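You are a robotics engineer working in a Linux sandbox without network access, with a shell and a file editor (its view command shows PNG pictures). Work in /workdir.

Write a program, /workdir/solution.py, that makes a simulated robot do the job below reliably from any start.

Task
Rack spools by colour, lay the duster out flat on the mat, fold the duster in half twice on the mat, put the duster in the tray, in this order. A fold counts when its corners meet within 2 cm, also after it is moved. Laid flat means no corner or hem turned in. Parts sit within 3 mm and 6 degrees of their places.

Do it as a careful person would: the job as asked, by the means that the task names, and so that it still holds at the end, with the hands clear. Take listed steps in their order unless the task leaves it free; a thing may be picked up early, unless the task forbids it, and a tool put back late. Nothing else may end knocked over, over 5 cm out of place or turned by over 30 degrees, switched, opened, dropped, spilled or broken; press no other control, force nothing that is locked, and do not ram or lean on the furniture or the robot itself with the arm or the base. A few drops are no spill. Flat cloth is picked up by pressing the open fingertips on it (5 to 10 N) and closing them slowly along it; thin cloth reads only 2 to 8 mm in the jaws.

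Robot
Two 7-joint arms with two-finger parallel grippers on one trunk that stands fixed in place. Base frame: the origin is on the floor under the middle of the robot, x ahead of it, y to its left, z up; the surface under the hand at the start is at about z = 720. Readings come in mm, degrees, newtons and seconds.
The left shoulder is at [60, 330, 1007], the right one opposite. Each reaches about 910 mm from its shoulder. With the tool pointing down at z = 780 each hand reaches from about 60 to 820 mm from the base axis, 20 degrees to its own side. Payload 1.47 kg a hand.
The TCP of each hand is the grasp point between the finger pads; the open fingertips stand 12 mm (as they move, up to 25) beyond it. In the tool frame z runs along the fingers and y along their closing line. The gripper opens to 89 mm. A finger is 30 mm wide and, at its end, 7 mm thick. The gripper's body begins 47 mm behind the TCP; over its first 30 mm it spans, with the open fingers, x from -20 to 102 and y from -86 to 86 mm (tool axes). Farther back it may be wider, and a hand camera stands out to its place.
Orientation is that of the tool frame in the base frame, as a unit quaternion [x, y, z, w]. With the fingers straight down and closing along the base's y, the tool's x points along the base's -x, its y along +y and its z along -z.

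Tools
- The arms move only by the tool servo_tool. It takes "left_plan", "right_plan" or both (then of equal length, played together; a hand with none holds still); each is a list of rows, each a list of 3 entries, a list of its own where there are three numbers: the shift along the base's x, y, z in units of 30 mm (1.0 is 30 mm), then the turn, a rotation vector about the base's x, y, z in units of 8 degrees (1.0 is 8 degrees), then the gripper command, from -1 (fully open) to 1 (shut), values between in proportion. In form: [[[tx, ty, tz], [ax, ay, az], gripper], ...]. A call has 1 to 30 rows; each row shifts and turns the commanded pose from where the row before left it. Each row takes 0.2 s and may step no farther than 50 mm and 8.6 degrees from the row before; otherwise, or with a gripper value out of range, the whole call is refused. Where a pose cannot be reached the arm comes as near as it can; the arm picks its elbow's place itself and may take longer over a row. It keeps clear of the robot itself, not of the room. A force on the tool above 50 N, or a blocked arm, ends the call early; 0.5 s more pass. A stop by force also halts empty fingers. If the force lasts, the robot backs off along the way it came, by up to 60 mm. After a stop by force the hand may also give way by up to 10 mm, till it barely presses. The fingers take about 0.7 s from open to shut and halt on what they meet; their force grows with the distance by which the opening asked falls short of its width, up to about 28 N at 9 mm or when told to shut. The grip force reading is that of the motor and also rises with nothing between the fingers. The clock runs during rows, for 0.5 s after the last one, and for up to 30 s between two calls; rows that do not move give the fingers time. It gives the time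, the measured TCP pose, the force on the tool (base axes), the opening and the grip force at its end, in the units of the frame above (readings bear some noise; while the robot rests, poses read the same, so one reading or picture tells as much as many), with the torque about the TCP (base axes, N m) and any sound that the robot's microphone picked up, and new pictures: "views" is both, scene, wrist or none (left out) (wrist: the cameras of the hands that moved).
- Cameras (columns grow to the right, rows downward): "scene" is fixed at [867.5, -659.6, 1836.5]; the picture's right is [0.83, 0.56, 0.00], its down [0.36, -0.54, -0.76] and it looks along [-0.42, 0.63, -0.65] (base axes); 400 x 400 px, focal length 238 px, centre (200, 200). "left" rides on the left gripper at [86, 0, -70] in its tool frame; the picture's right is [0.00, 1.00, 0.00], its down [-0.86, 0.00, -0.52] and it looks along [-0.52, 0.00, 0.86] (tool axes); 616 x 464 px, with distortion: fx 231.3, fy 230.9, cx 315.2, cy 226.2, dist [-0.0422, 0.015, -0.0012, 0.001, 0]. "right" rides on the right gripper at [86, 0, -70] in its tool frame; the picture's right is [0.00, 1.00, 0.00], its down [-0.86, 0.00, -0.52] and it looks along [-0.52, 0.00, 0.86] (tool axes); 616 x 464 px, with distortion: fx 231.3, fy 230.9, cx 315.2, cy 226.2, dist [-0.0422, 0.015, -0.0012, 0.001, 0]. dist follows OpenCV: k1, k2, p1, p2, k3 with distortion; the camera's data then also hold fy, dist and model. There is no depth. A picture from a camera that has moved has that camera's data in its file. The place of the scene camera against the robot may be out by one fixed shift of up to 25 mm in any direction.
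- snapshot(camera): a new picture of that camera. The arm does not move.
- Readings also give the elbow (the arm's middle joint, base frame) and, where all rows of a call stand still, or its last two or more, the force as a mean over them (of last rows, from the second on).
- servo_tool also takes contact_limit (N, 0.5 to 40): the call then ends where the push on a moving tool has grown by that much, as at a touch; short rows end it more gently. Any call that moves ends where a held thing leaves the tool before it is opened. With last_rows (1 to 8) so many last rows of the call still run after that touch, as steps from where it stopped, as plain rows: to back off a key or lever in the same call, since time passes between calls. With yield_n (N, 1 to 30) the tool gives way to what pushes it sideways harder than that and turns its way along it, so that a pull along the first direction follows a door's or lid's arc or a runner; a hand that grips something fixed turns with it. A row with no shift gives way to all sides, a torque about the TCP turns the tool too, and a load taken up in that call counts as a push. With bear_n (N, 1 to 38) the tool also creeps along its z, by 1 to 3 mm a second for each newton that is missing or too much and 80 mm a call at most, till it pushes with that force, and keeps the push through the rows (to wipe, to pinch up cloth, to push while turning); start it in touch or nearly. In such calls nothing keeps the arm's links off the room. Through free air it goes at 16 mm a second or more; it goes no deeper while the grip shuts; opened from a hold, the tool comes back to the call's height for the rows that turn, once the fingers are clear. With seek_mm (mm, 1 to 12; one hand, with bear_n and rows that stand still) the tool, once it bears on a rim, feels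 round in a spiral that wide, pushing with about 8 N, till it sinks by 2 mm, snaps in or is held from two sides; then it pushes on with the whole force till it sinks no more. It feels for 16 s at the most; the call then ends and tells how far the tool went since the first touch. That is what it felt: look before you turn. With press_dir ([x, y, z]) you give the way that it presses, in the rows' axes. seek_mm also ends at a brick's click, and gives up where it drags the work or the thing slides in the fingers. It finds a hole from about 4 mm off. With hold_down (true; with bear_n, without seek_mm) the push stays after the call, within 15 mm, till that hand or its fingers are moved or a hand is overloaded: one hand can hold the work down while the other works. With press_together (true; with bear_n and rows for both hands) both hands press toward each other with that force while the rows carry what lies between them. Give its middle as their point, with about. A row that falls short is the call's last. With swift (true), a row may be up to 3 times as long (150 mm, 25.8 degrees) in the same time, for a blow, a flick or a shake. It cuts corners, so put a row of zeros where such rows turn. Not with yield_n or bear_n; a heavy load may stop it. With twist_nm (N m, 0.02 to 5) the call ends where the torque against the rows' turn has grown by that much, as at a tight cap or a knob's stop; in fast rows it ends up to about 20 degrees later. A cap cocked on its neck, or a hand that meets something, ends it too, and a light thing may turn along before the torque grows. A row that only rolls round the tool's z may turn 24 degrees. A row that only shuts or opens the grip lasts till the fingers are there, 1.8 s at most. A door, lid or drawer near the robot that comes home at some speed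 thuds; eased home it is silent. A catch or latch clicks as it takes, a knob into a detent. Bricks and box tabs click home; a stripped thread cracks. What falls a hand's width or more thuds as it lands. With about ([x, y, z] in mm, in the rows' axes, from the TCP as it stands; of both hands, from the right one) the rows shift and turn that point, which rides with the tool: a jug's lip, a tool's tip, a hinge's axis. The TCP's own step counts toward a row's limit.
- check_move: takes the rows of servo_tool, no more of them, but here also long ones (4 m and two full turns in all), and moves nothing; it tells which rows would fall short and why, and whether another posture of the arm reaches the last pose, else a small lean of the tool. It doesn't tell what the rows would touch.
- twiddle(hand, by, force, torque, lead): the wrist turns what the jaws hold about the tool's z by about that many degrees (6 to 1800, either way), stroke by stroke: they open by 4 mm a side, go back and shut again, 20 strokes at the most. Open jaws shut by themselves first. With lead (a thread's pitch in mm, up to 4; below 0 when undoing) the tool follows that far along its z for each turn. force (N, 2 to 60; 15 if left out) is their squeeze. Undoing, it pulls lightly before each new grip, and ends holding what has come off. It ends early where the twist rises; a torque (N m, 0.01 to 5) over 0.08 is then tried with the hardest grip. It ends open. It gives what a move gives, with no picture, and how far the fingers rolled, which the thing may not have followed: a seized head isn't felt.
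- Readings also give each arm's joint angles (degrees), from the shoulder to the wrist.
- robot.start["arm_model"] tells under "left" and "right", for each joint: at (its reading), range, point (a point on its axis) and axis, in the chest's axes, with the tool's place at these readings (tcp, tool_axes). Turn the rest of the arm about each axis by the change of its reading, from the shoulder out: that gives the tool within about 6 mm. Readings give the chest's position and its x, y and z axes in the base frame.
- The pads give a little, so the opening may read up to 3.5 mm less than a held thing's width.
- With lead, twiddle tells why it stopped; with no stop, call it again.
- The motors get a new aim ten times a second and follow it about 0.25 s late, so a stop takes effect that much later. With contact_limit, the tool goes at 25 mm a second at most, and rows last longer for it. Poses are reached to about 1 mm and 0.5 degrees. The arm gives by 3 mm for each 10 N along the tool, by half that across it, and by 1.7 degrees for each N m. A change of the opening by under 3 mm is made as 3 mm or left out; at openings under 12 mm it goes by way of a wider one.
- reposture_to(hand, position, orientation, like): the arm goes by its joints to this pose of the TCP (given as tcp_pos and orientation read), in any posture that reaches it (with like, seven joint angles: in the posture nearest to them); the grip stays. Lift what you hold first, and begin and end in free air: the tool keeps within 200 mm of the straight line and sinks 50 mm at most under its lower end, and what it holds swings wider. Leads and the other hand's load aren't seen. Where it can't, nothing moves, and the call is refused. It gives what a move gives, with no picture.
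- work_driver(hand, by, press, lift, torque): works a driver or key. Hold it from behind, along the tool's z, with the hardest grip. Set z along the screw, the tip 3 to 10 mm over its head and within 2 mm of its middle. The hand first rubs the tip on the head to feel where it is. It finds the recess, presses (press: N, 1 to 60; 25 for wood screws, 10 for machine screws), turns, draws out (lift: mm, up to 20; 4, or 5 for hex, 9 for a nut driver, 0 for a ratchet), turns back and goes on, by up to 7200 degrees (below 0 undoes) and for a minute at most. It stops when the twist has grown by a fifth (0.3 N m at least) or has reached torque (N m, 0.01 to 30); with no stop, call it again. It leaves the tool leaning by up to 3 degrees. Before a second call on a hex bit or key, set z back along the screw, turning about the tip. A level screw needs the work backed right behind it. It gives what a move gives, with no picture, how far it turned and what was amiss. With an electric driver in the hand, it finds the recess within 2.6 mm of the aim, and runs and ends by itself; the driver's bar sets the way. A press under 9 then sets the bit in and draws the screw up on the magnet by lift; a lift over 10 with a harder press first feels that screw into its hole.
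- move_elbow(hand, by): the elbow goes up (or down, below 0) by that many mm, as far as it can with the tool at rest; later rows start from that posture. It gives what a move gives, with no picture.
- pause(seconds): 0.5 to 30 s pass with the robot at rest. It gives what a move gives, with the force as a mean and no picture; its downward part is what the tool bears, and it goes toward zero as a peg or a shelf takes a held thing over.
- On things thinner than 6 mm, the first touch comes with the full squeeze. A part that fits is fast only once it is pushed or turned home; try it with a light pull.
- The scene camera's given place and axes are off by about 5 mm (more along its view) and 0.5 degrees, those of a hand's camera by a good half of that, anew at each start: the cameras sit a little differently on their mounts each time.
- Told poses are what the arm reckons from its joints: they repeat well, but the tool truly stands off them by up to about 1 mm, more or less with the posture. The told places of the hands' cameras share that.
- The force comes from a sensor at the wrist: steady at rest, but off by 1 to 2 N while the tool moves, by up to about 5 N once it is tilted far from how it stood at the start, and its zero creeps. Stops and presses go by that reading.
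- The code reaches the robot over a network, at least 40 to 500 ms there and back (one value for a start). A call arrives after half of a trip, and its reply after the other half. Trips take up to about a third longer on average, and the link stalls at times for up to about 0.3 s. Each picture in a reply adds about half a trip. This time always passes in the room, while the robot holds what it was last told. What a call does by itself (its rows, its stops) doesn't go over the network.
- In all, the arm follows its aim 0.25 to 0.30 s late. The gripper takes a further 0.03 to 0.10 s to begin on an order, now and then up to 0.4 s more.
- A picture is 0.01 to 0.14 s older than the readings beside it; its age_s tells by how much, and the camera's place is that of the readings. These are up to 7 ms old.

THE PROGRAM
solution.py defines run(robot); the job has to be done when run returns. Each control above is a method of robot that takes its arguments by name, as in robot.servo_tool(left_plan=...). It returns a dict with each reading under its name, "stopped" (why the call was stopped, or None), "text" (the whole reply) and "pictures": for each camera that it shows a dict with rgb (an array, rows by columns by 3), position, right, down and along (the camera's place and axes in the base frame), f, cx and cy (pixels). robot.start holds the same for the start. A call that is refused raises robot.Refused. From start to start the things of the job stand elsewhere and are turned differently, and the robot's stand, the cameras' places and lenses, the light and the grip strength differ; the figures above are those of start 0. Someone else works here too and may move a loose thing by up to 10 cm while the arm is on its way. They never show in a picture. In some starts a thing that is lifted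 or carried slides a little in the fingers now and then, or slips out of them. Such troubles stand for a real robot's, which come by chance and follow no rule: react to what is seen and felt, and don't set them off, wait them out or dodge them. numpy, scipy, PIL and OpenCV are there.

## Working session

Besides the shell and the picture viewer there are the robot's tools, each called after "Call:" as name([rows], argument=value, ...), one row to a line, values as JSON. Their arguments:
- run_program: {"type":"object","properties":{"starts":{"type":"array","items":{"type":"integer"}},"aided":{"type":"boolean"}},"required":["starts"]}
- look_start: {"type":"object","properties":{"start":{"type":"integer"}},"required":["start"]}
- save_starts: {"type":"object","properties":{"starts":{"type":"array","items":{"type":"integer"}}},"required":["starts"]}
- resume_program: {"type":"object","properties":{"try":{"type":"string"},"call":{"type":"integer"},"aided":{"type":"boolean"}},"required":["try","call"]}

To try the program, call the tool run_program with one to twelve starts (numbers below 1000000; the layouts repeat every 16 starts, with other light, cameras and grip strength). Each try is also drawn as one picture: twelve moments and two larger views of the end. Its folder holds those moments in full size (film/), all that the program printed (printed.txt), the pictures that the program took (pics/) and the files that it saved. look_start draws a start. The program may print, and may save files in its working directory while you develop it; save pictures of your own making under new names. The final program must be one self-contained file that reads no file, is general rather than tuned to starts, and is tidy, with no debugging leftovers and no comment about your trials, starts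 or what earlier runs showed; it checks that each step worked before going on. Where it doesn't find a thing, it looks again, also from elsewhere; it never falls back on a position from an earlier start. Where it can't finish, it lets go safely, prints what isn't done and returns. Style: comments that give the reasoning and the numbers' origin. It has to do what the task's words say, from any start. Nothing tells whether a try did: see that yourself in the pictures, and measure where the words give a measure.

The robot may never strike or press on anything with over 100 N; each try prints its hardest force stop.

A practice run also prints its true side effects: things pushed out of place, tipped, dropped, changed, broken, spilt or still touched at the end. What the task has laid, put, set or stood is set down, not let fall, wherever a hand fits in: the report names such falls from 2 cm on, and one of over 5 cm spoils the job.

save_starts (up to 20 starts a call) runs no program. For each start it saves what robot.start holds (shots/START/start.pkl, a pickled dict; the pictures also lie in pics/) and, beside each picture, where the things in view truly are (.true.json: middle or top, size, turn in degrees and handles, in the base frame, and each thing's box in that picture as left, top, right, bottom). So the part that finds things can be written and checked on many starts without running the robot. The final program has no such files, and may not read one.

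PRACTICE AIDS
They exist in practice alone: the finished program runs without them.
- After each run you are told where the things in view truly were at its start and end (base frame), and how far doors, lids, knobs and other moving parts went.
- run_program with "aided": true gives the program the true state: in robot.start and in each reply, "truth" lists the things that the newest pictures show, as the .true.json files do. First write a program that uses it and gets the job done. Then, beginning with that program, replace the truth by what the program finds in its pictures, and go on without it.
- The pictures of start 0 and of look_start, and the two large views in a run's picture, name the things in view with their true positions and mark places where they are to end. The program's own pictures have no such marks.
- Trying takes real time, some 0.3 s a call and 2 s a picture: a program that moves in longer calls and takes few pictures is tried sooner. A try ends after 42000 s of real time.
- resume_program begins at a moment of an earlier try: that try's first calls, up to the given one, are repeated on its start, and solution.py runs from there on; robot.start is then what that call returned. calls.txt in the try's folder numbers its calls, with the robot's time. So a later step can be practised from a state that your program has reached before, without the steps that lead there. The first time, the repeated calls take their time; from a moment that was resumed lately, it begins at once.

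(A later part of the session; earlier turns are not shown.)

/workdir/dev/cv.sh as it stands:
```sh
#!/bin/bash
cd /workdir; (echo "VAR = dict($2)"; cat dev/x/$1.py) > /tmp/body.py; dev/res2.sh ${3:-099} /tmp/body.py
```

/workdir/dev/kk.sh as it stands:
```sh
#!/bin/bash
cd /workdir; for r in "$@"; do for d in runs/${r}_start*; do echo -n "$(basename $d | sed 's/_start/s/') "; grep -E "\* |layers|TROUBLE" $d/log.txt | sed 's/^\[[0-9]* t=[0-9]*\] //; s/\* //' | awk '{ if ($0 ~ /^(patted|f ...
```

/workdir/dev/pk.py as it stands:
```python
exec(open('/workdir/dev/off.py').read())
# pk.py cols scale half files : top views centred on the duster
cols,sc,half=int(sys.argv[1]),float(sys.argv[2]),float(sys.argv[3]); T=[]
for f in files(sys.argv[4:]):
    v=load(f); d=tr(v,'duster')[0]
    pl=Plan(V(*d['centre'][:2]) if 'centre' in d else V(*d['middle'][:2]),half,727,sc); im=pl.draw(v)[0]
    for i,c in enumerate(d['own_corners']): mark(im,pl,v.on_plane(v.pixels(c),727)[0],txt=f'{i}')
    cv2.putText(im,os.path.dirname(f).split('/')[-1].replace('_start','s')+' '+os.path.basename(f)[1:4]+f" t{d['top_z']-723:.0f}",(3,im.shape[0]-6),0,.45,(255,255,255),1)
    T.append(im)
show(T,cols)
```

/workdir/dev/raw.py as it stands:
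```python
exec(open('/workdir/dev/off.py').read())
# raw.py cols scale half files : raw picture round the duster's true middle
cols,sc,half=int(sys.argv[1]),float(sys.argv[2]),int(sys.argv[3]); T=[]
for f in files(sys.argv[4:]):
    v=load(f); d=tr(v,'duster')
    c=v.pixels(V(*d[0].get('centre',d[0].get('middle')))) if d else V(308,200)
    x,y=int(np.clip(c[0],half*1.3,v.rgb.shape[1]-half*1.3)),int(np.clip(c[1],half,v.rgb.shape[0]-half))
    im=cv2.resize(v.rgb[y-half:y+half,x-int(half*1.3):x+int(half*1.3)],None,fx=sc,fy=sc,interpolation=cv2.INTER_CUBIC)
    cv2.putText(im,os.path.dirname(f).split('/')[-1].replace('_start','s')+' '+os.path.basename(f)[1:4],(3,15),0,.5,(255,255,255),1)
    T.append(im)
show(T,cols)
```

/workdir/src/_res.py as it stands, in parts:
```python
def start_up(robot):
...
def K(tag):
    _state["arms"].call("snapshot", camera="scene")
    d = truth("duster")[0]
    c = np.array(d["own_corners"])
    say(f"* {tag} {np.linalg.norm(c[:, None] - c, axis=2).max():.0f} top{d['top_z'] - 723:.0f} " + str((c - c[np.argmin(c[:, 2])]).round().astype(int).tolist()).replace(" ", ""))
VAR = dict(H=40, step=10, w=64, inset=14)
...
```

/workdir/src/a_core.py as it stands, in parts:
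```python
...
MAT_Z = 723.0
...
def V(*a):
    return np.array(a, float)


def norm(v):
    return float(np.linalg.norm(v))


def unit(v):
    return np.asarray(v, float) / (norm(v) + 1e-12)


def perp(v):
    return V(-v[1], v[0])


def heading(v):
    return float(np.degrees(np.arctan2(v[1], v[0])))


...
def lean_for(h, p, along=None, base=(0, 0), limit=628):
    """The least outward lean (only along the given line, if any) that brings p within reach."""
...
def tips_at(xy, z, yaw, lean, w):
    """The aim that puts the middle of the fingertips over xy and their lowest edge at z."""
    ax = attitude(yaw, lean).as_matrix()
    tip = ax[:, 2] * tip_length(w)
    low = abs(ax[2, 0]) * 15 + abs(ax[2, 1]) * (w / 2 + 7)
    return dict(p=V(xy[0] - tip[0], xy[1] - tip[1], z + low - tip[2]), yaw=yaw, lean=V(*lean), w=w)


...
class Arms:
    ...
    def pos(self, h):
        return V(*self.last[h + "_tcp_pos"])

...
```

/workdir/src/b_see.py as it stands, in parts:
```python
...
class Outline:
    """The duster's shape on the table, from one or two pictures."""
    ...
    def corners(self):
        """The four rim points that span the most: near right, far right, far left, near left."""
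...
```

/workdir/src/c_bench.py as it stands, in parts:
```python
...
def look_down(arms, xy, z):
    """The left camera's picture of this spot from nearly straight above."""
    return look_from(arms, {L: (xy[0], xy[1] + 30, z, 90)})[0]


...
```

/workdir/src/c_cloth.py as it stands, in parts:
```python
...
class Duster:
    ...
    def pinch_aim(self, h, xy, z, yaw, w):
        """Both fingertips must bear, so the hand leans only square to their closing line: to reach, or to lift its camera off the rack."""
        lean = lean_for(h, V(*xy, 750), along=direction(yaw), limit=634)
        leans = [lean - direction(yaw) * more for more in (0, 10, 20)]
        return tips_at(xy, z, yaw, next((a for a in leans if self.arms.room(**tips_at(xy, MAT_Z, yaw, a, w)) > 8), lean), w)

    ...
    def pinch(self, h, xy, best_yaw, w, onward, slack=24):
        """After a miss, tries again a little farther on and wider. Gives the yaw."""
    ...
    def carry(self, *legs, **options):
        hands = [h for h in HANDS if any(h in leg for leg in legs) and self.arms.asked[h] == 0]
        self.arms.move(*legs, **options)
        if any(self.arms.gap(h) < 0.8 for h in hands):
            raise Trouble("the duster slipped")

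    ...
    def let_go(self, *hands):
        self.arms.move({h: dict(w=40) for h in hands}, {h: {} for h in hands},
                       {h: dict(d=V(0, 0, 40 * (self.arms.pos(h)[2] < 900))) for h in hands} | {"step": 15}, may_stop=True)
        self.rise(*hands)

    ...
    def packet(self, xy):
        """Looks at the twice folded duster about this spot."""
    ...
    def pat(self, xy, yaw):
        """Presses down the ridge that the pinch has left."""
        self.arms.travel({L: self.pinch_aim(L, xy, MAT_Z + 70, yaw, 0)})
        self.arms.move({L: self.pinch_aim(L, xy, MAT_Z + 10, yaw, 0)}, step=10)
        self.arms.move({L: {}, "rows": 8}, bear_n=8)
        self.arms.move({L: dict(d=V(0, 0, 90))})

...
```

Call:
resume_program(try="099_start79", call=101, aided=true)

```text
start 79: the program ran to its end; ended at 324 s after 25 calls; force stops 0; side effects: none; picture: runs/109_start79/film.png
truly, at the start (base frame, mm): spool middle [458.0, -488.0, 746.0], turned 79.0 degrees; spool middle [419.0, -404.0, 746.0], turned 165.0 degrees; spool middle [568.0, -450.0, 746.0], turned -171.0 degrees; spool middle [492.0, -329.0, 746.0], turned 93.0 degrees; spool middle [341.0, -398.0, 746.0], turned 22.0 degrees; spool middle [645.0, -333.0, 746.0], turned 13.0 degrees; duster middle [389.0, 299.0, 732.0], its own corners [[390.0, 417.0, 721.0], [367.0, 319.0, 721.0], [354.0, 245.0, 726.0], [460.0, 329.0, 721.0]], 36% lying open; mat top [500.0, -25.0, 723.0], turned -90.0 degrees; duster tray top [630.0, 300.0, 724.0], turned -90.0 degrees; blue shorts middle [504.0, -798.0, 740.0], its own corners (two of the hem, then the upper outer ends) [[566.0, -874.0, 751.0], [466.0, -805.0, 721.0], [569.0, -786.0, 722.0], [542.0, -893.0, 730.0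]], the middle of its top edge [614.0, -854.0, 723.0], 25% lying open; tray middle [630.0, 300.0, 731.0], turned -90.0 degrees
truly, at the end (base frame, mm): spool middle [458.0, -488.0, 746.0], turned 79.0 degrees; spool middle [419.0, -404.0, 746.0], turned 165.0 degrees; spool middle [568.0, -450.0, 746.0], turned -171.0 degrees; spool middle [492.0, -329.0, 746.0], turned 93.0 degrees; spool middle [341.0, -398.0, 746.0], turned 22.0 degrees; spool middle [645.0, -333.0, 746.0], turned 13.0 degrees; duster middle [612.0, 305.0, 727.0], its own corners [[551.0, 236.0, 738.0], [551.0, 232.0, 732.0], [554.0, 226.0, 726.0], [552.0, 233.0, 725.0]], 26% lying open; mat top [500.0, -25.0, 723.0], turned -90.0 degrees; duster tray top [630.0, 300.0, 724.0], turned -90.0 degrees; tray middle [630.0, 300.0, 731.0], turned -90.0 degrees; spool rack middle [505.0, -255.0, 749.0], turned -90.0 degrees; magnifying glass middle [685.0, 622.0, 729.0], turned -70.0 degrees; mug middle [815.0, 592.0, 767.0], turned -50.0 degrees
```

```bash
cd /workdir; dev/kk.sh 106 107 108 109; python3 dev/pk.py 4 0.7 120 $(for r in 100 102 106 108 101 103 107 109; do ls runs/${r}_*/p*_left.png | tail -1; done)
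```

```text
106s75 before {'H': 27, 'step': 5} 10 top14 | pinched 12 top40 | up 12 top59 | over 12 top64 | carried 17 top42 | released 19 top30 | layers [19.  2.] over [0.8 4.5] | patted 19 top22 [[-9,14,9],[-6,9,6],[-5,1,2],[0,0,0]] | 
107s79 before {'H': 27, 'step': 5} 16 top19 | pinched 13 top36 | up 12 top57 | over 13 top61 | carried 18 top43 | released 21 top23 | layers [4. 2.] over [4.5 3.5] | patted 21 top18 [[1,10,14],[0,-1,8],[0,-6,1],[0,0,0]] | 
108s75 before {'H': 40, 'step': 10, 'w': 64, 'inset': 14} 10 top14 | pinched 10 top35 | up 12 top71 | over 24 top74 | carried 19 top42 | released 20 top23 | layers [19.  0.] over [3.3 3.5] | patted 21 top21 [[-10,15,10],[-4,10,8],[0,1,3],[0,0,0]] | 
109s79 before {'H': 40, 'step': 10, 'w': 64, 'inset': 14} 16 top19 | pinched 13 top35 | up 13 top65 | over 13 top71 | carried 10 top37 | released 14 top25 | layers [7. 0.] over [3.7 2.4] | patted 16 top15 [[-1,3,13],[-1,-1,7],[2,-7,1],[0,0,0]] | 
```

View /workdir/dev/v/a.png

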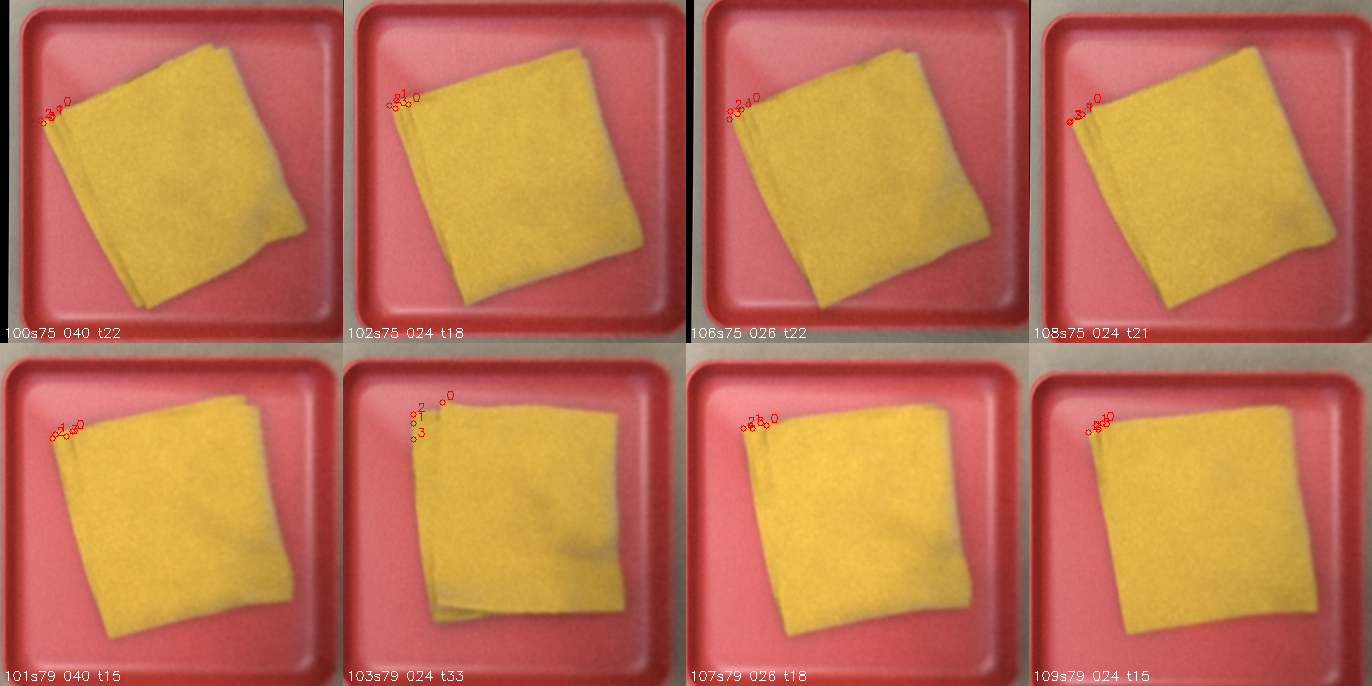

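```bash
cd /workdir && cat > dev/x/c3.py <<'E'


def run(robot):
    arms, cloth = start_up(robot)
    o = Outline([look_down(arms, arms.pos(L)[:2] - V(0, 30), 950)], cloth.mat, MAT_Z + 4)
    K("before " + str(VAR))
    q = o.corners()
    way, diagonal = unit(q[2] - q[0]), norm(q[2] - q[0])
    inset = VAR.get("inset", 22)
    spot = q[2] - way * inset
    yaw = cloth.pinch(L, spot, heading(-way), VAR.get("w", 84), -way * 2, 0)
    K("pinched")
    H = VAR["H"]
    def at(xy, height):
        return {L: cloth.pinch_aim(L, xy, MAT_Z + height, yaw, 0)}
    t = cloth.tray[:2]
    pts = VAR["pts"]
    cloth.carry(at(spot + way * 25, H), at(t + pts[0], H), step=VAR["step"]); K("over")
    cloth.carry(at(t + pts[1], 12), step=VAR["step"]); K("in")
    cloth.carry(at(t + pts[2], 5), step=VAR["step"])
    K("carried")
    cloth.let_go(L)
    K("released")
    cloth.pat(t + pts[2], yaw)
    cloth.packet(cloth.tray[:2])
    K("patted")
E
dev/cv.sh c3 "H=35, step=10, w=60, inset=11, pts=((15, 30), (25, 80), (72, 68))"
```

```text
built
```

Call:
resume_program(try="099_start75", call=95, aided=true)

```text
start 75: the program ran to its end; ended at 281 s after 26 calls; force stops 0; side effects: none; picture: runs/110_start75/film.png
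truly, at the start (base frame, mm): spool middle [610.0, -389.0, 746.0], turned -89.0 degrees; spool middle [414.0, -291.0, 746.0], turned -18.0 degrees; spool middle [787.0, -328.0, 746.0], turned 146.0 degrees; spool middle [569.0, -296.0, 746.0], turned -144.0 degrees; spool middle [489.0, -465.0, 746.0], turned -87.0 degrees; spool middle [681.0, -312.0, 746.0], turned 56.0 degrees; duster middle [410.0, 350.0, 736.0], its own corners [[454.0, 450.0, 721.0], [416.0, 365.0, 721.0], [423.0, 323.0, 723.0], [474.0, 393.0, 722.0]], 30% lying open; mat top [550.0, 25.0, 723.0], turned -90.0 degrees; duster tray top [680.0, 350.0, 724.0], turned -90.0 degrees; spool rack middle [555.0, -205.0, 749.0], turned -90.0 degrees
truly, at the end (base frame, mm): spool middle [610.0, -389.0, 746.0], turned -89.0 degrees; spool middle [414.0, -291.0, 746.0], turned -18.0 degrees; spool middle [787.0, -328.0, 746.0], turned 146.0 degrees; spool middle [569.0, -296.0, 746.0], turned -144.0 degrees; spool middle [489.0, -465.0, 746.0], turned -87.0 degrees; spool middle [681.0, -312.0, 746.0], turned 56.0 degrees; duster middle [685.0, 363.0, 727.0], its own corners [[610.0, 309.0, 733.0], [612.0, 304.0, 731.0], [612.0, 298.0, 727.0], [613.0, 300.0, 725.0]], 26% lying open; mat top [550.0, 25.0, 723.0], turned -90.0 degrees; duster tray top [680.0, 350.0, 724.0], turned -90.0 degrees; tray middle [680.0, 350.0, 731.0], turned -90.0 degrees; spool rack middle [555.0, -205.0, 749.0], turned -90.0 degrees; magnifying glass middle [735.0, 672.0, 729.0], turned -70.0 degrees; mug middle [865.0, 642.0, 767.0], turned -50.0 degrees
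```

Call:
resume_program(try="099_start79", call=101, aided=true)

```text
start 79: the program ran to its end; ended at 325 s after 26 calls; force stops 0; side effects: none; picture: runs/111_start79/film.png
truly, at the start (base frame, mm): spool middle [458.0, -488.0, 746.0], turned 79.0 degrees; spool middle [419.0, -404.0, 746.0], turned 165.0 degrees; spool middle [568.0, -450.0, 746.0], turned -171.0 degrees; spool middle [492.0, -329.0, 746.0], turned 93.0 degrees; spool middle [341.0, -398.0, 746.0], turned 22.0 degrees; spool middle [645.0, -333.0, 746.0], turned 13.0 degrees; duster middle [389.0, 299.0, 732.0], its own corners [[390.0, 417.0, 721.0], [367.0, 319.0, 721.0], [354.0, 245.0, 726.0], [460.0, 329.0, 721.0]], 36% lying open; mat top [500.0, -25.0, 723.0], turned -90.0 degrees; duster tray top [630.0, 300.0, 724.0], turned -90.0 degrees; blue shorts middle [504.0, -798.0, 740.0], its own corners (two of the hem, then the upper outer ends) [[566.0, -874.0, 751.0], [466.0, -805.0, 721.0], [569.0, -786.0, 722.0], [542.0, -893.0, 730.0]], the middle of its top edge [614.0, -854.0, 723.0], 25% lying open; tray middle [630.0, 300.0, 731.0], turned -90.0 degrees
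truly, at the end (base frame, mm): spool middle [458.0, -488.0, 746.0], turned 79.0 degrees; spool middle [419.0, -404.0, 746.0], turned 165.0 degrees; spool middle [568.0, -450.0, 746.0], turned -171.0 degrees; spool middle [492.0, -329.0, 746.0], turned 93.0 degrees; spool middle [341.0, -398.0, 746.0], turned 22.0 degrees; spool middle [645.0, -333.0, 746.0], turned 13.0 degrees; duster middle [634.0, 312.0, 727.0], its own corners [[562.0, 256.0, 736.0], [562.0, 247.0, 732.0], [562.0, 243.0, 725.0], [561.0, 254.0, 725.0]], 26% lying open; mat top [500.0, -25.0, 723.0], turned -90.0 degrees; duster tray top [630.0, 300.0, 724.0], turned -90.0 degrees; tray middle [630.0, 300.0, 731.0], turned -90.0 degrees; spool rack middle [505.0, -255.0, 749.0], turned -90.0 degrees; magnifying glass middle [685.0, 622.0, 729.0], turned -70.0 degrees; mug middle [815.0, 592.0, 767.0], turned -50.0 degrees
```

Call:
resume_program(try="099_start78", call=102, aided=true)

```text
start 78: the program ran to its end; ended at 305 s after 26 calls; force stops 0; side effects: none; picture: runs/112_start78/film.png
truly, at the start (base frame, mm): spool middle [627.0, -548.0, 746.0], turned 79.0 degrees; spool middle [446.0, -415.0, 746.0], turned 162.0 degrees; spool middle [702.0, -487.0, 746.0], turned 165.0 degrees; spool middle [541.0, -431.0, 746.0], turned -19.0 degrees; spool middle [522.0, -529.0, 746.0], turned -68.0 degrees; spool middle [669.0, -396.0, 746.0], turned 56.0 degrees; duster middle [467.0, 296.0, 738.0], its own corners [[511.0, 394.0, 721.0], [449.0, 295.0, 721.0], [495.0, 272.0, 721.0], [494.0, 350.0, 722.0]], 27% lying open; mat top [600.0, -75.0, 723.0], turned -90.0 degrees; duster tray top [730.0, 250.0, 724.0], turned -90.0 degrees; tray middle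 [730.0, 250.0, 731.0], turned -90.0 degrees; blue shorts middle [604.0, -848.0, 740.0], its own corners (two of the hem, then the upper outer ends) [[666.0, -924.0, 751.0], [566.0, -855.0, 721.0], [669.0, -836.0, 722.0], [642.0, -943.0, 730.0]], the middle of its top edge [714.0, -904.0, 723.0], 25% lying open
truly, at the end (base frame, mm): spool middle [627.0, -548.0, 746.0], turned 79.0 degrees; spool middle [446.0, -415.0, 746.0], turned 162.0 degrees; spool middle [702.0, -487.0, 746.0], turned 165.0 degrees; spool middle [541.0, -431.0, 746.0], turned -19.0 degrees; spool middle [522.0, -529.0, 746.0], turned -68.0 degrees; spool middle [669.0, -396.0, 746.0], turned 56.0 degrees; duster middle [737.0, 260.0, 728.0], its own corners [[662.0, 209.0, 731.0], [671.0, 194.0, 727.0], [669.0, 188.0, 726.0], [670.0, 193.0, 725.0]], 26% lying open; duster tray top [730.0, 250.0, 724.0], turned -90.0 degrees; tray middle [730.0, 250.0, 731.0], turned -90.0 degrees; spool rack middle [605.0, -305.0, 749.0], turned -90.0 degrees; magnifying glass middle [785.0, 572.0, 729.0], turned -70.0 degrees; mug middle [915.0, 542.0, 767.0], turned -50.0 degrees
```

```bash
cd /workdir; dev/kk.sh 110 111 112
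```

```text
110s75 before {'H': 35, 'step': 10, 'w': 60, 'inset': 11, 'pts': ((15, 30), (25, 80), (72, 68))} 10 top14 | pinched 8 top29 | over 8 top59 | in 11 top38 | carried 11 top35 | released 12 top24 | layers [10.  0.] over [0.9 1.6] | patted 13 top15 [[-3,9,8],[-1,4,6],[-1,-2,2],[0,0,0]] | 
111s79 before {'H': 35, 'step': 10, 'w': 60, 'inset': 11, 'pts': ((15, 30), (25, 80), (72, 68))} 16 top19 | pinched 14 top33 | over 18 top59 | in 15 top39 | carried 15 top32 | released 16 top25 | layers [14.  0.] over [7.5 2.6] | patted 17 top16 [[0,13,11],[0,4,7],[0,0,0],[-1,11,0]] | 
112s78 before {'H': 35, 'step': 10, 'w': 60, 'inset': 11, 'pts': ((15, 30), (25, 80), (72, 68))} 11 top18 | pinched 8 top33 | over 19 top66 | in 21 top47 | carried 22 top40 | released 23 top28 | layers [24.  0.] over [3.  5.6] | patted 23 top21 [[-8,16,6],[1,1,2],[-1,-5,1],[0,0,0]] | 
```

```bash
cd /workdir && grep "\* " runs/112_start78/log.txt; python3 dev/pk.py 4 0.7 120 $(ls runs/112_*/p*_left.png | head -1) $(for r in 112 110 111; do ls runs/${r}_*/p*_left.png | tail -1; done)
```

```text
[4 t=266] * before {'H': 35, 'step': 10, 'w': 60, 'inset': 11, 'pts': ((15, 30), (25, 80), (72, 68))} 11 top18 [[-5,-3,5],[-2,-4,1],[-1,-11,1],[0,0,0]]
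[10 t=280] * pinched 8 top33 [[-2,1,4],[1,0,2],[0,-6,1],[0,0,0]]
[13 t=289] * over 19 top66 [[0,0,0],[14,-3,8],[14,-7,11],[14,-3,4]]
[15 t=290] * in 21 top47 [[-12,10,5],[0,1,2],[1,-6,1],[0,0,0]]
[17 t=292] * carried 22 top40 [[-8,15,6],[1,1,2],[-1,-5,1],[0,0,0]]
[20 t=295] * released 23 top28 [[-8,16,6],[0,1,2],[-1,-5,1],[0,0,0]]
[26 t=304] * patted 23 top21 [[-8,16,6],[1,1,2],[-1,-5,1],[0,0,0]]
```

View /workdir/dev/v/a.png

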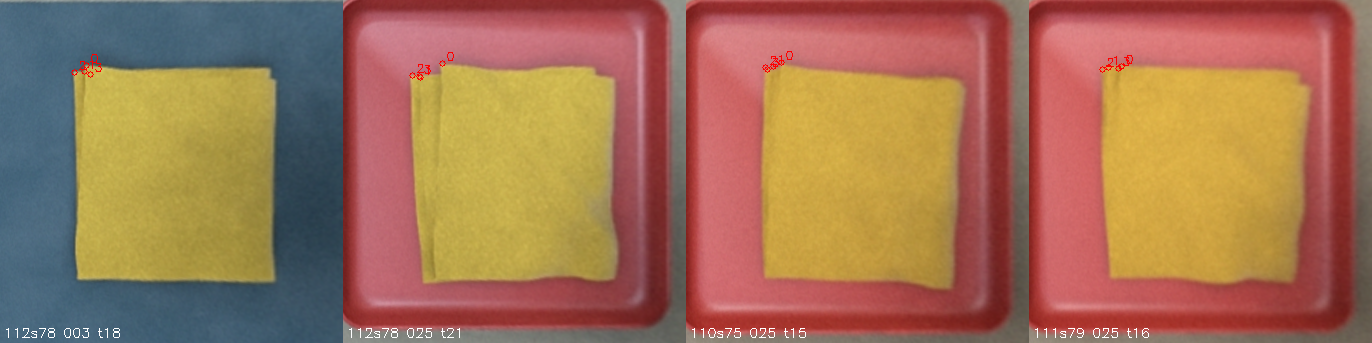

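```bash
cd /workdir && sed -i 's/cloth.carry(at(spot + way \* 25, H), at(t + pts\[0\], H), step=VAR\["step"\]); K("over")/cloth.carry(at(spot + way * 25, H), *[at(t + p, H) for p in VAR.get("via", ())], step=VAR["step"]); K("via"); cloth.carry(at(t + pts[0], H), step=VAR["step"]); K("over")/' dev/x/c3.py && dev/cv.sh c3 "H=38, step=10, w=60, inset=11, via=((0, -200), (35, -130)), pts=((30, 45), (35, 82), (74, 68))"
```

```text
built
```

Call:
resume_program(try="099_start75", call=95, aided=true)

```text
start 75: the program ran to its end; ended at 282 s after 27 calls; force stops 0; side effects: none; picture: runs/113_start75/film.png
truly, at the start (base frame, mm): spool middle [610.0, -389.0, 746.0], turned -89.0 degrees; spool middle [414.0, -291.0, 746.0], turned -18.0 degrees; spool middle [787.0, -328.0, 746.0], turned 146.0 degrees; spool middle [569.0, -296.0, 746.0], turned -144.0 degrees; spool middle [489.0, -465.0, 746.0], turned -87.0 degrees; spool middle [681.0, -312.0, 746.0], turned 56.0 degrees; duster middle [410.0, 350.0, 736.0], its own corners [[454.0, 450.0, 721.0], [416.0, 365.0, 721.0], [423.0, 323.0, 723.0], [474.0, 393.0, 722.0]], 30% lying open; mat top [550.0, 25.0, 723.0], turned -90.0 degrees; duster tray top [680.0, 350.0, 724.0], turned -90.0 degrees; spool rack middle [555.0, -205.0, 749.0], turned -90.0 degrees
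truly, at the end (base frame, mm): spool middle [610.0, -389.0, 746.0], turned -89.0 degrees; spool middle [414.0, -291.0, 746.0], turned -18.0 degrees; spool middle [787.0, -328.0, 746.0], turned 146.0 degrees; spool middle [569.0, -296.0, 746.0], turned -144.0 degrees; spool middle [489.0, -465.0, 746.0], turned -87.0 degrees; spool middle [681.0, -312.0, 746.0], turned 56.0 degrees; duster middle [700.0, 353.0, 729.0], its own corners [[633.0, 291.0, 734.0], [644.0, 282.0, 731.0], [648.0, 272.0, 726.0], [658.0, 262.0, 725.0]], 27% lying open; mat top [550.0, 25.0, 723.0], turned -90.0 degrees; duster tray top [680.0, 350.0, 724.0], turned -90.0 degrees; tray middle [680.0, 350.0, 731.0], turned -90.0 degrees; spool rack middle [555.0, -205.0, 749.0], turned -90.0 degrees; magnifying glass middle [735.0, 672.0, 729.0], turned -70.0 degrees; mug middle [865.0, 642.0, 767.0], turned -50.0 degrees
```

Call:
resume_program(try="099_start79", call=101, aided=true)

```text
start 79: the program ran to its end; ended at 326 s after 27 calls; force stops 0; side effects: none; picture: runs/114_start79/film.png
truly, at the start (base frame, mm): spool middle [458.0, -488.0, 746.0], turned 79.0 degrees; spool middle [419.0, -404.0, 746.0], turned 165.0 degrees; spool middle [568.0, -450.0, 746.0], turned -171.0 degrees; spool middle [492.0, -329.0, 746.0], turned 93.0 degrees; spool middle [341.0, -398.0, 746.0], turned 22.0 degrees; spool middle [645.0, -333.0, 746.0], turned 13.0 degrees; duster middle [389.0, 299.0, 732.0], its own corners [[390.0, 417.0, 721.0], [367.0, 319.0, 721.0], [354.0, 245.0, 726.0], [460.0, 329.0, 721.0]], 36% lying open; mat top [500.0, -25.0, 723.0], turned -90.0 degrees; duster tray top [630.0, 300.0, 724.0], turned -90.0 degrees; blue shorts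 middle [504.0, -798.0, 740.0], its own corners (two of the hem, then the upper outer ends) [[566.0, -874.0, 751.0], [466.0, -805.0, 721.0], [569.0, -786.0, 722.0], [542.0, -893.0, 730.0]], the middle of its top edge [614.0, -854.0, 723.0], 25% lying open; tray middle [630.0, 300.0, 731.0], turned -90.0 degrees
truly, at the end (base frame, mm): spool middle [458.0, -488.0, 746.0], turned 79.0 degrees; spool middle [419.0, -404.0, 746.0], turned 165.0 degrees; spool middle [568.0, -450.0, 746.0], turned -171.0 degrees; spool middle [492.0, -329.0, 746.0], turned 93.0 degrees; spool middle [341.0, -398.0, 746.0], turned 22.0 degrees; spool middle [645.0, -333.0, 746.0], turned 13.0 degrees; duster middle [644.0, 305.0, 727.0], its own corners [[589.0, 236.0, 738.0], [591.0, 226.0, 732.0], [589.0, 221.0, 725.0], [586.0, 230.0, 725.0]], 26% lying open; mat top [500.0, -25.0, 723.0], turned -90.0 degrees; duster tray top [630.0, 300.0, 724.0], turned -90.0 degrees; tray middle [630.0, 300.0, 731.0], turned -90.0 degrees; spool rack middle [505.0, -255.0, 749.0], turned -90.0 degrees; magnifying glass middle [685.0, 622.0, 729.0], turned -70.0 degrees; mug middle [815.0, 592.0, 767.0], turned -50.0 degrees
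```

Call:
resume_program(try="099_start78", call=102, aided=true)

```text
start 78: the program ran to its end; ended at 302 s after 27 calls; force stops 0; side effects: none; picture: runs/115_start78/film.png
truly, at the start (base frame, mm): spool middle [627.0, -548.0, 746.0], turned 79.0 degrees; spool middle [446.0, -415.0, 746.0], turned 162.0 degrees; spool middle [702.0, -487.0, 746.0], turned 165.0 degrees; spool middle [541.0, -431.0, 746.0], turned -19.0 degrees; spool middle [522.0, -529.0, 746.0], turned -68.0 degrees; spool middle [669.0, -396.0, 746.0], turned 56.0 degrees; duster middle [467.0, 296.0, 738.0], its own corners [[511.0, 394.0, 721.0], [449.0, 295.0, 721.0], [495.0, 272.0, 721.0], [494.0, 350.0, 722.0]], 27% lying open; mat top [600.0, -75.0, 723.0], turned -90.0 degrees; duster tray top [730.0, 250.0, 724.0], turned -90.0 degrees; tray middle [730.0, 250.0, 731.0], turned -90.0 degrees; blue shorts middle [604.0, -848.0, 740.0], its own corners (two of the hem, then the upper outer ends) [[666.0, -924.0, 751.0], [566.0, -855.0, 721.0], [669.0, -836.0, 722.0], [642.0, -943.0, 730.0]], the middle of its top edge [714.0, -904.0, 723.0], 25% lying open
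truly, at the end (base frame, mm): spool middle [627.0, -548.0, 746.0], turned 79.0 degrees; spool middle [446.0, -415.0, 746.0], turned 162.0 degrees; spool middle [702.0, -487.0, 746.0], turned 165.0 degrees; spool middle [541.0, -431.0, 746.0], turned -19.0 degrees; spool middle [522.0, -529.0, 746.0], turned -68.0 degrees; spool middle [669.0, -396.0, 746.0], turned 56.0 degrees; duster middle [750.0, 251.0, 727.0], its own corners [[683.0, 186.0, 729.0], [690.0, 178.0, 727.0], [691.0, 173.0, 726.0], [692.0, 178.0, 725.0]], 27% lying open; duster tray top [730.0, 250.0, 724.0], turned -90.0 degrees; tray middle [730.0, 250.0, 731.0], turned -90.0 degrees; spool rack middle [605.0, -305.0, 749.0], turned -90.0 degrees; magnifying glass middle [785.0, 572.0, 729.0], turned -70.0 degrees; mug middle [915.0, 542.0, 767.0], turned -50.0 degrees
```

```bash
cd /workdir; dev/kk.sh 113 114 115 | sed "s/{.*}//"
```

```text
113s75 before  10 top14 | pinched 8 top29 | via 7 top67 | over 36 top67 | in 39 top42 | carried 39 top35 | released 39 top29 | layers [36.  2.] over [12.4  8.4] | patted 39 top27 [[-25,29,9],[-14,20,6],[-10,10,1],[0,0,0]] | 
114s79 before  16 top19 | pinched 14 top40 | via 12 top65 | over 12 top69 | in 16 top43 | carried 15 top39 | released 20 top22 | layers [4. 2.] over [6.8 4.4] | patted 20 top22 [[0,15,13],[2,5,7],[0,0,0],[-3,9,0]] | 
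115s78 before  11 top18 | pinched 9 top30 | via 9 top65 | over 17 top69 | in 16 top44 | carried 16 top35 | released 15 top35 | layers [18.  0.] over [0.2 5.1] | patted 16 top17 [[-9,8,4],[-2,0,2],[-1,-5,1],[0,0,0]] | 
```

```bash
cd /workdir && cat > dev/x/c4.py <<'E'


def run(robot):
    arms, cloth = start_up(robot)
    o = Outline([look_down(arms, arms.pos(L)[:2] - V(0, 30), 950)], cloth.mat, MAT_Z + 4)
    K("before " + str(VAR))
    q = o.corners()
    way, diagonal = unit(q[2] - q[0]), norm(q[2] - q[0])
    inset = VAR.get("inset", 22)
    spot = q[2] - way * inset
    p = V(cloth.mat[0] - 130, cloth.mat[1] + 30, 830)
    yaw = cloth.pinch(L, spot, heading(-way), VAR.get("w", 84), -way * 2, 0)
    K("pinched")
    H = VAR["H"]
    def at(xy, height, part=0):
        base = perp(way) * VAR.get("roll", 0) * part - way * VAR.get("tilt", 0) * part
        return {L: tips_at(xy, MAT_Z + height, yaw + VAR.get("turn", 0) * part, lean_for(L, V(*xy, 750 + height), base=base, limit=634), 0)}
    t = cloth.tray[:2]
    pts = VAR["pts"]
    cloth.carry(at(spot + way * 25, 35, 0.3), at(t + (-30, -130), H, 1), step=VAR["step"], views="both"); K("via"); cloth.carry(at(t + pts[0], H, 1), step=VAR["step"], views="both"); K("over")
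    cloth.carry(at(t + pts[1], 16, 0.4), step=VAR["step"]); K("in")
    cloth.carry(at(t + pts[2], 5), step=VAR["step"])
    K("carried")
    cloth.let_go(L)
    K("released")
    cloth.pat(t + pts[2], yaw)
    cloth.packet(cloth.tray[:2])
    K("patted")
E
dev/cv.sh c4 "H=40, roll=35, tilt=0, step=10, w=60, inset=11, pts=((15, 30), (25, 80), (72, 68))"
```

```text
built
```

Call:
resume_program(try="099_start75", call=95, aided=true)

```text
start 75: the program ran to its end; ended at 283 s after 27 calls; force stops 0; side effects: none; picture: runs/116_start75/film.png
truly, at the start (base frame, mm): spool middle [610.0, -389.0, 746.0], turned -89.0 degrees; spool middle [414.0, -291.0, 746.0], turned -18.0 degrees; spool middle [787.0, -328.0, 746.0], turned 146.0 degrees; spool middle [569.0, -296.0, 746.0], turned -144.0 degrees; spool middle [489.0, -465.0, 746.0], turned -87.0 degrees; spool middle [681.0, -312.0, 746.0], turned 56.0 degrees; duster middle [410.0, 350.0, 736.0], its own corners [[454.0, 450.0, 721.0], [416.0, 365.0, 721.0], [423.0, 323.0, 723.0], [474.0, 393.0, 722.0]], 30% lying open; mat top [550.0, 25.0, 723.0], turned -90.0 degrees; duster tray top [680.0, 350.0, 724.0], turned -90.0 degrees; spool rack middle [555.0, -205.0, 749.0], turned -90.0 degrees
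truly, at the end (base frame, mm): spool middle [610.0, -389.0, 746.0], turned -89.0 degrees; spool middle [414.0, -291.0, 746.0], turned -18.0 degrees; spool middle [787.0, -328.0, 746.0], turned 146.0 degrees; spool middle [569.0, -296.0, 746.0], turned -144.0 degrees; spool middle [489.0, -465.0, 746.0], turned -87.0 degrees; spool middle [681.0, -312.0, 746.0], turned 56.0 degrees; duster middle [687.0, 358.0, 727.0], its own corners [[618.0, 296.0, 733.0], [621.0, 292.0, 731.0], [621.0, 286.0, 726.0], [622.0, 289.0, 725.0]], 26% lying open; mat top [550.0, 25.0, 723.0], turned -90.0 degrees; duster tray top [680.0, 350.0, 724.0], turned -90.0 degrees; tray middle [680.0, 350.0, 731.0], turned -90.0 degrees; spool rack middle [555.0, -205.0, 749.0], turned -90.0 degrees; magnifying glass middle [735.0, 672.0, 729.0], turned -70.0 degrees; mug middle [865.0, 642.0, 767.0], turned -50.0 degrees
```

Call:
resume_program(try="099_start79", call=101, aided=true)

```text
start 79: the program ran to its end; ended at 326 s after 27 calls; force stops 0; side effects: none; picture: runs/117_start79/film.png
truly, at the start (base frame, mm): spool middle [458.0, -488.0, 746.0], turned 79.0 degrees; spool middle [419.0, -404.0, 746.0], turned 165.0 degrees; spool middle [568.0, -450.0, 746.0], turned -171.0 degrees; spool middle [492.0, -329.0, 746.0], turned 93.0 degrees; spool middle [341.0, -398.0, 746.0], turned 22.0 degrees; spool middle [645.0, -333.0, 746.0], turned 13.0 degrees; duster middle [389.0, 299.0, 732.0], its own corners [[390.0, 417.0, 721.0], [367.0, 319.0, 721.0], [354.0, 245.0, 726.0], [460.0, 329.0, 721.0]], 36% lying open; mat top [500.0, -25.0, 723.0], turned -90.0 degrees; duster tray top [630.0, 300.0, 724.0], turned -90.0 degrees; blue shorts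 middle [504.0, -798.0, 740.0], its own corners (two of the hem, then the upper outer ends) [[566.0, -874.0, 751.0], [466.0, -805.0, 721.0], [569.0, -786.0, 722.0], [542.0, -893.0, 730.0]], the middle of its top edge [614.0, -854.0, 723.0], 25% lying open; tray middle [630.0, 300.0, 731.0], turned -90.0 degrees
truly, at the end (base frame, mm): spool middle [458.0, -488.0, 746.0], turned 79.0 degrees; spool middle [419.0, -404.0, 746.0], turned 165.0 degrees; spool middle [568.0, -450.0, 746.0], turned -171.0 degrees; spool middle [492.0, -329.0, 746.0], turned 93.0 degrees; spool middle [341.0, -398.0, 746.0], turned 22.0 degrees; spool middle [645.0, -333.0, 746.0], turned 13.0 degrees; duster middle [642.0, 310.0, 727.0], its own corners [[572.0, 253.0, 737.0], [571.0, 246.0, 732.0], [570.0, 243.0, 725.0], [569.0, 249.0, 725.0]], 27% lying open; mat top [500.0, -25.0, 723.0], turned -90.0 degrees; duster tray top [630.0, 300.0, 724.0], turned -90.0 degrees; tray middle [630.0, 300.0, 731.0], turned -90.0 degrees; spool rack middle [505.0, -255.0, 749.0], turned -90.0 degrees; magnifying glass middle [685.0, 622.0, 729.0], turned -70.0 degrees; mug middle [815.0, 592.0, 767.0], turned -50.0 degrees
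```

Call:
resume_program(try="099_start78", call=102, aided=true)

```text
start 78: the program ran to its end; ended at 307 s after 27 calls; force stops 0; side effects: none; picture: runs/118_start78/film.png
truly, at the start (base frame, mm): spool middle [627.0, -548.0, 746.0], turned 79.0 degrees; spool middle [446.0, -415.0, 746.0], turned 162.0 degrees; spool middle [702.0, -487.0, 746.0], turned 165.0 degrees; spool middle [541.0, -431.0, 746.0], turned -19.0 degrees; spool middle [522.0, -529.0, 746.0], turned -68.0 degrees; spool middle [669.0, -396.0, 746.0], turned 56.0 degrees; duster middle [467.0, 296.0, 738.0], its own corners [[511.0, 394.0, 721.0], [449.0, 295.0, 721.0], [495.0, 272.0, 721.0], [494.0, 350.0, 722.0]], 27% lying open; mat top [600.0, -75.0, 723.0], turned -90.0 degrees; duster tray top [730.0, 250.0, 724.0], turned -90.0 degrees; tray middle [730.0, 250.0, 731.0], turned -90.0 degrees; blue shorts middle [604.0, -848.0, 740.0], its own corners (two of the hem, then the upper outer ends) [[666.0, -924.0, 751.0], [566.0, -855.0, 721.0], [669.0, -836.0, 722.0], [642.0, -943.0, 730.0]], the middle of its top edge [714.0, -904.0, 723.0], 25% lying open
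truly, at the end (base frame, mm): spool middle [627.0, -548.0, 746.0], turned 79.0 degrees; spool middle [446.0, -415.0, 746.0], turned 162.0 degrees; spool middle [702.0, -487.0, 746.0], turned 165.0 degrees; spool middle [541.0, -431.0, 746.0], turned -19.0 degrees; spool middle [522.0, -529.0, 746.0], turned -68.0 degrees; spool middle [669.0, -396.0, 746.0], turned 56.0 degrees; duster middle [740.0, 260.0, 727.0], its own corners [[671.0, 200.0, 730.0], [674.0, 193.0, 727.0], [672.0, 187.0, 727.0], [673.0, 193.0, 725.0]], 27% lying open; duster tray top [730.0, 250.0, 724.0], turned -90.0 degrees; tray middle [730.0, 250.0, 731.0], turned -90.0 degrees; spool rack middle [605.0, -305.0, 749.0], turned -90.0 degrees; magnifying glass middle [785.0, 572.0, 729.0], turned -70.0 degrees; mug middle [915.0, 542.0, 767.0], turned -50.0 degrees
```

```bash
cd /workdir; dev/kk.sh 116 117 118 | sed "s/{.*}//"; python3 dev/raw.py 3 1.5 120 $(for r in 116 117 118; do ls runs/${r}_*/p*_left.png | sed -n 2p; done) $(for r in 116 117 118; do ls runs/${r}_*/p*_left.png | sed -n 3p; done)
```

```text
116s75 before  10 top14 | pinched 8 top32 | via 8 top64 | over 11 top66 | in 12 top45 | carried 12 top32 | released 12 top24 | layers [12.  0.] over [2.  1.7] | patted 13 top17 [[-4,7,8],[-1,3,6],[-1,-3,1],[0,0,0]] | 
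117s79 before  16 top19 | pinched 12 top30 | via 13 top67 | over 15 top69 | in 15 top46 | carried 14 top35 | released 16 top24 | layers [9. 2.] over [4. 3.] | patted 16 top14 [[2,10,12],[1,3,7],[0,0,0],[-1,6,0]] | 
118s78 before  11 top18 | pinched 8 top34 | via 8 top73 | over 10 top77 | in 13 top52 | carried 13 top42 | released 13 top34 | layers [16.  0.] over [-0.8  1.6] | patted 13 top17 [[-2,7,5],[1,0,2],[-1,-6,2],[0,0,0]] | 
```

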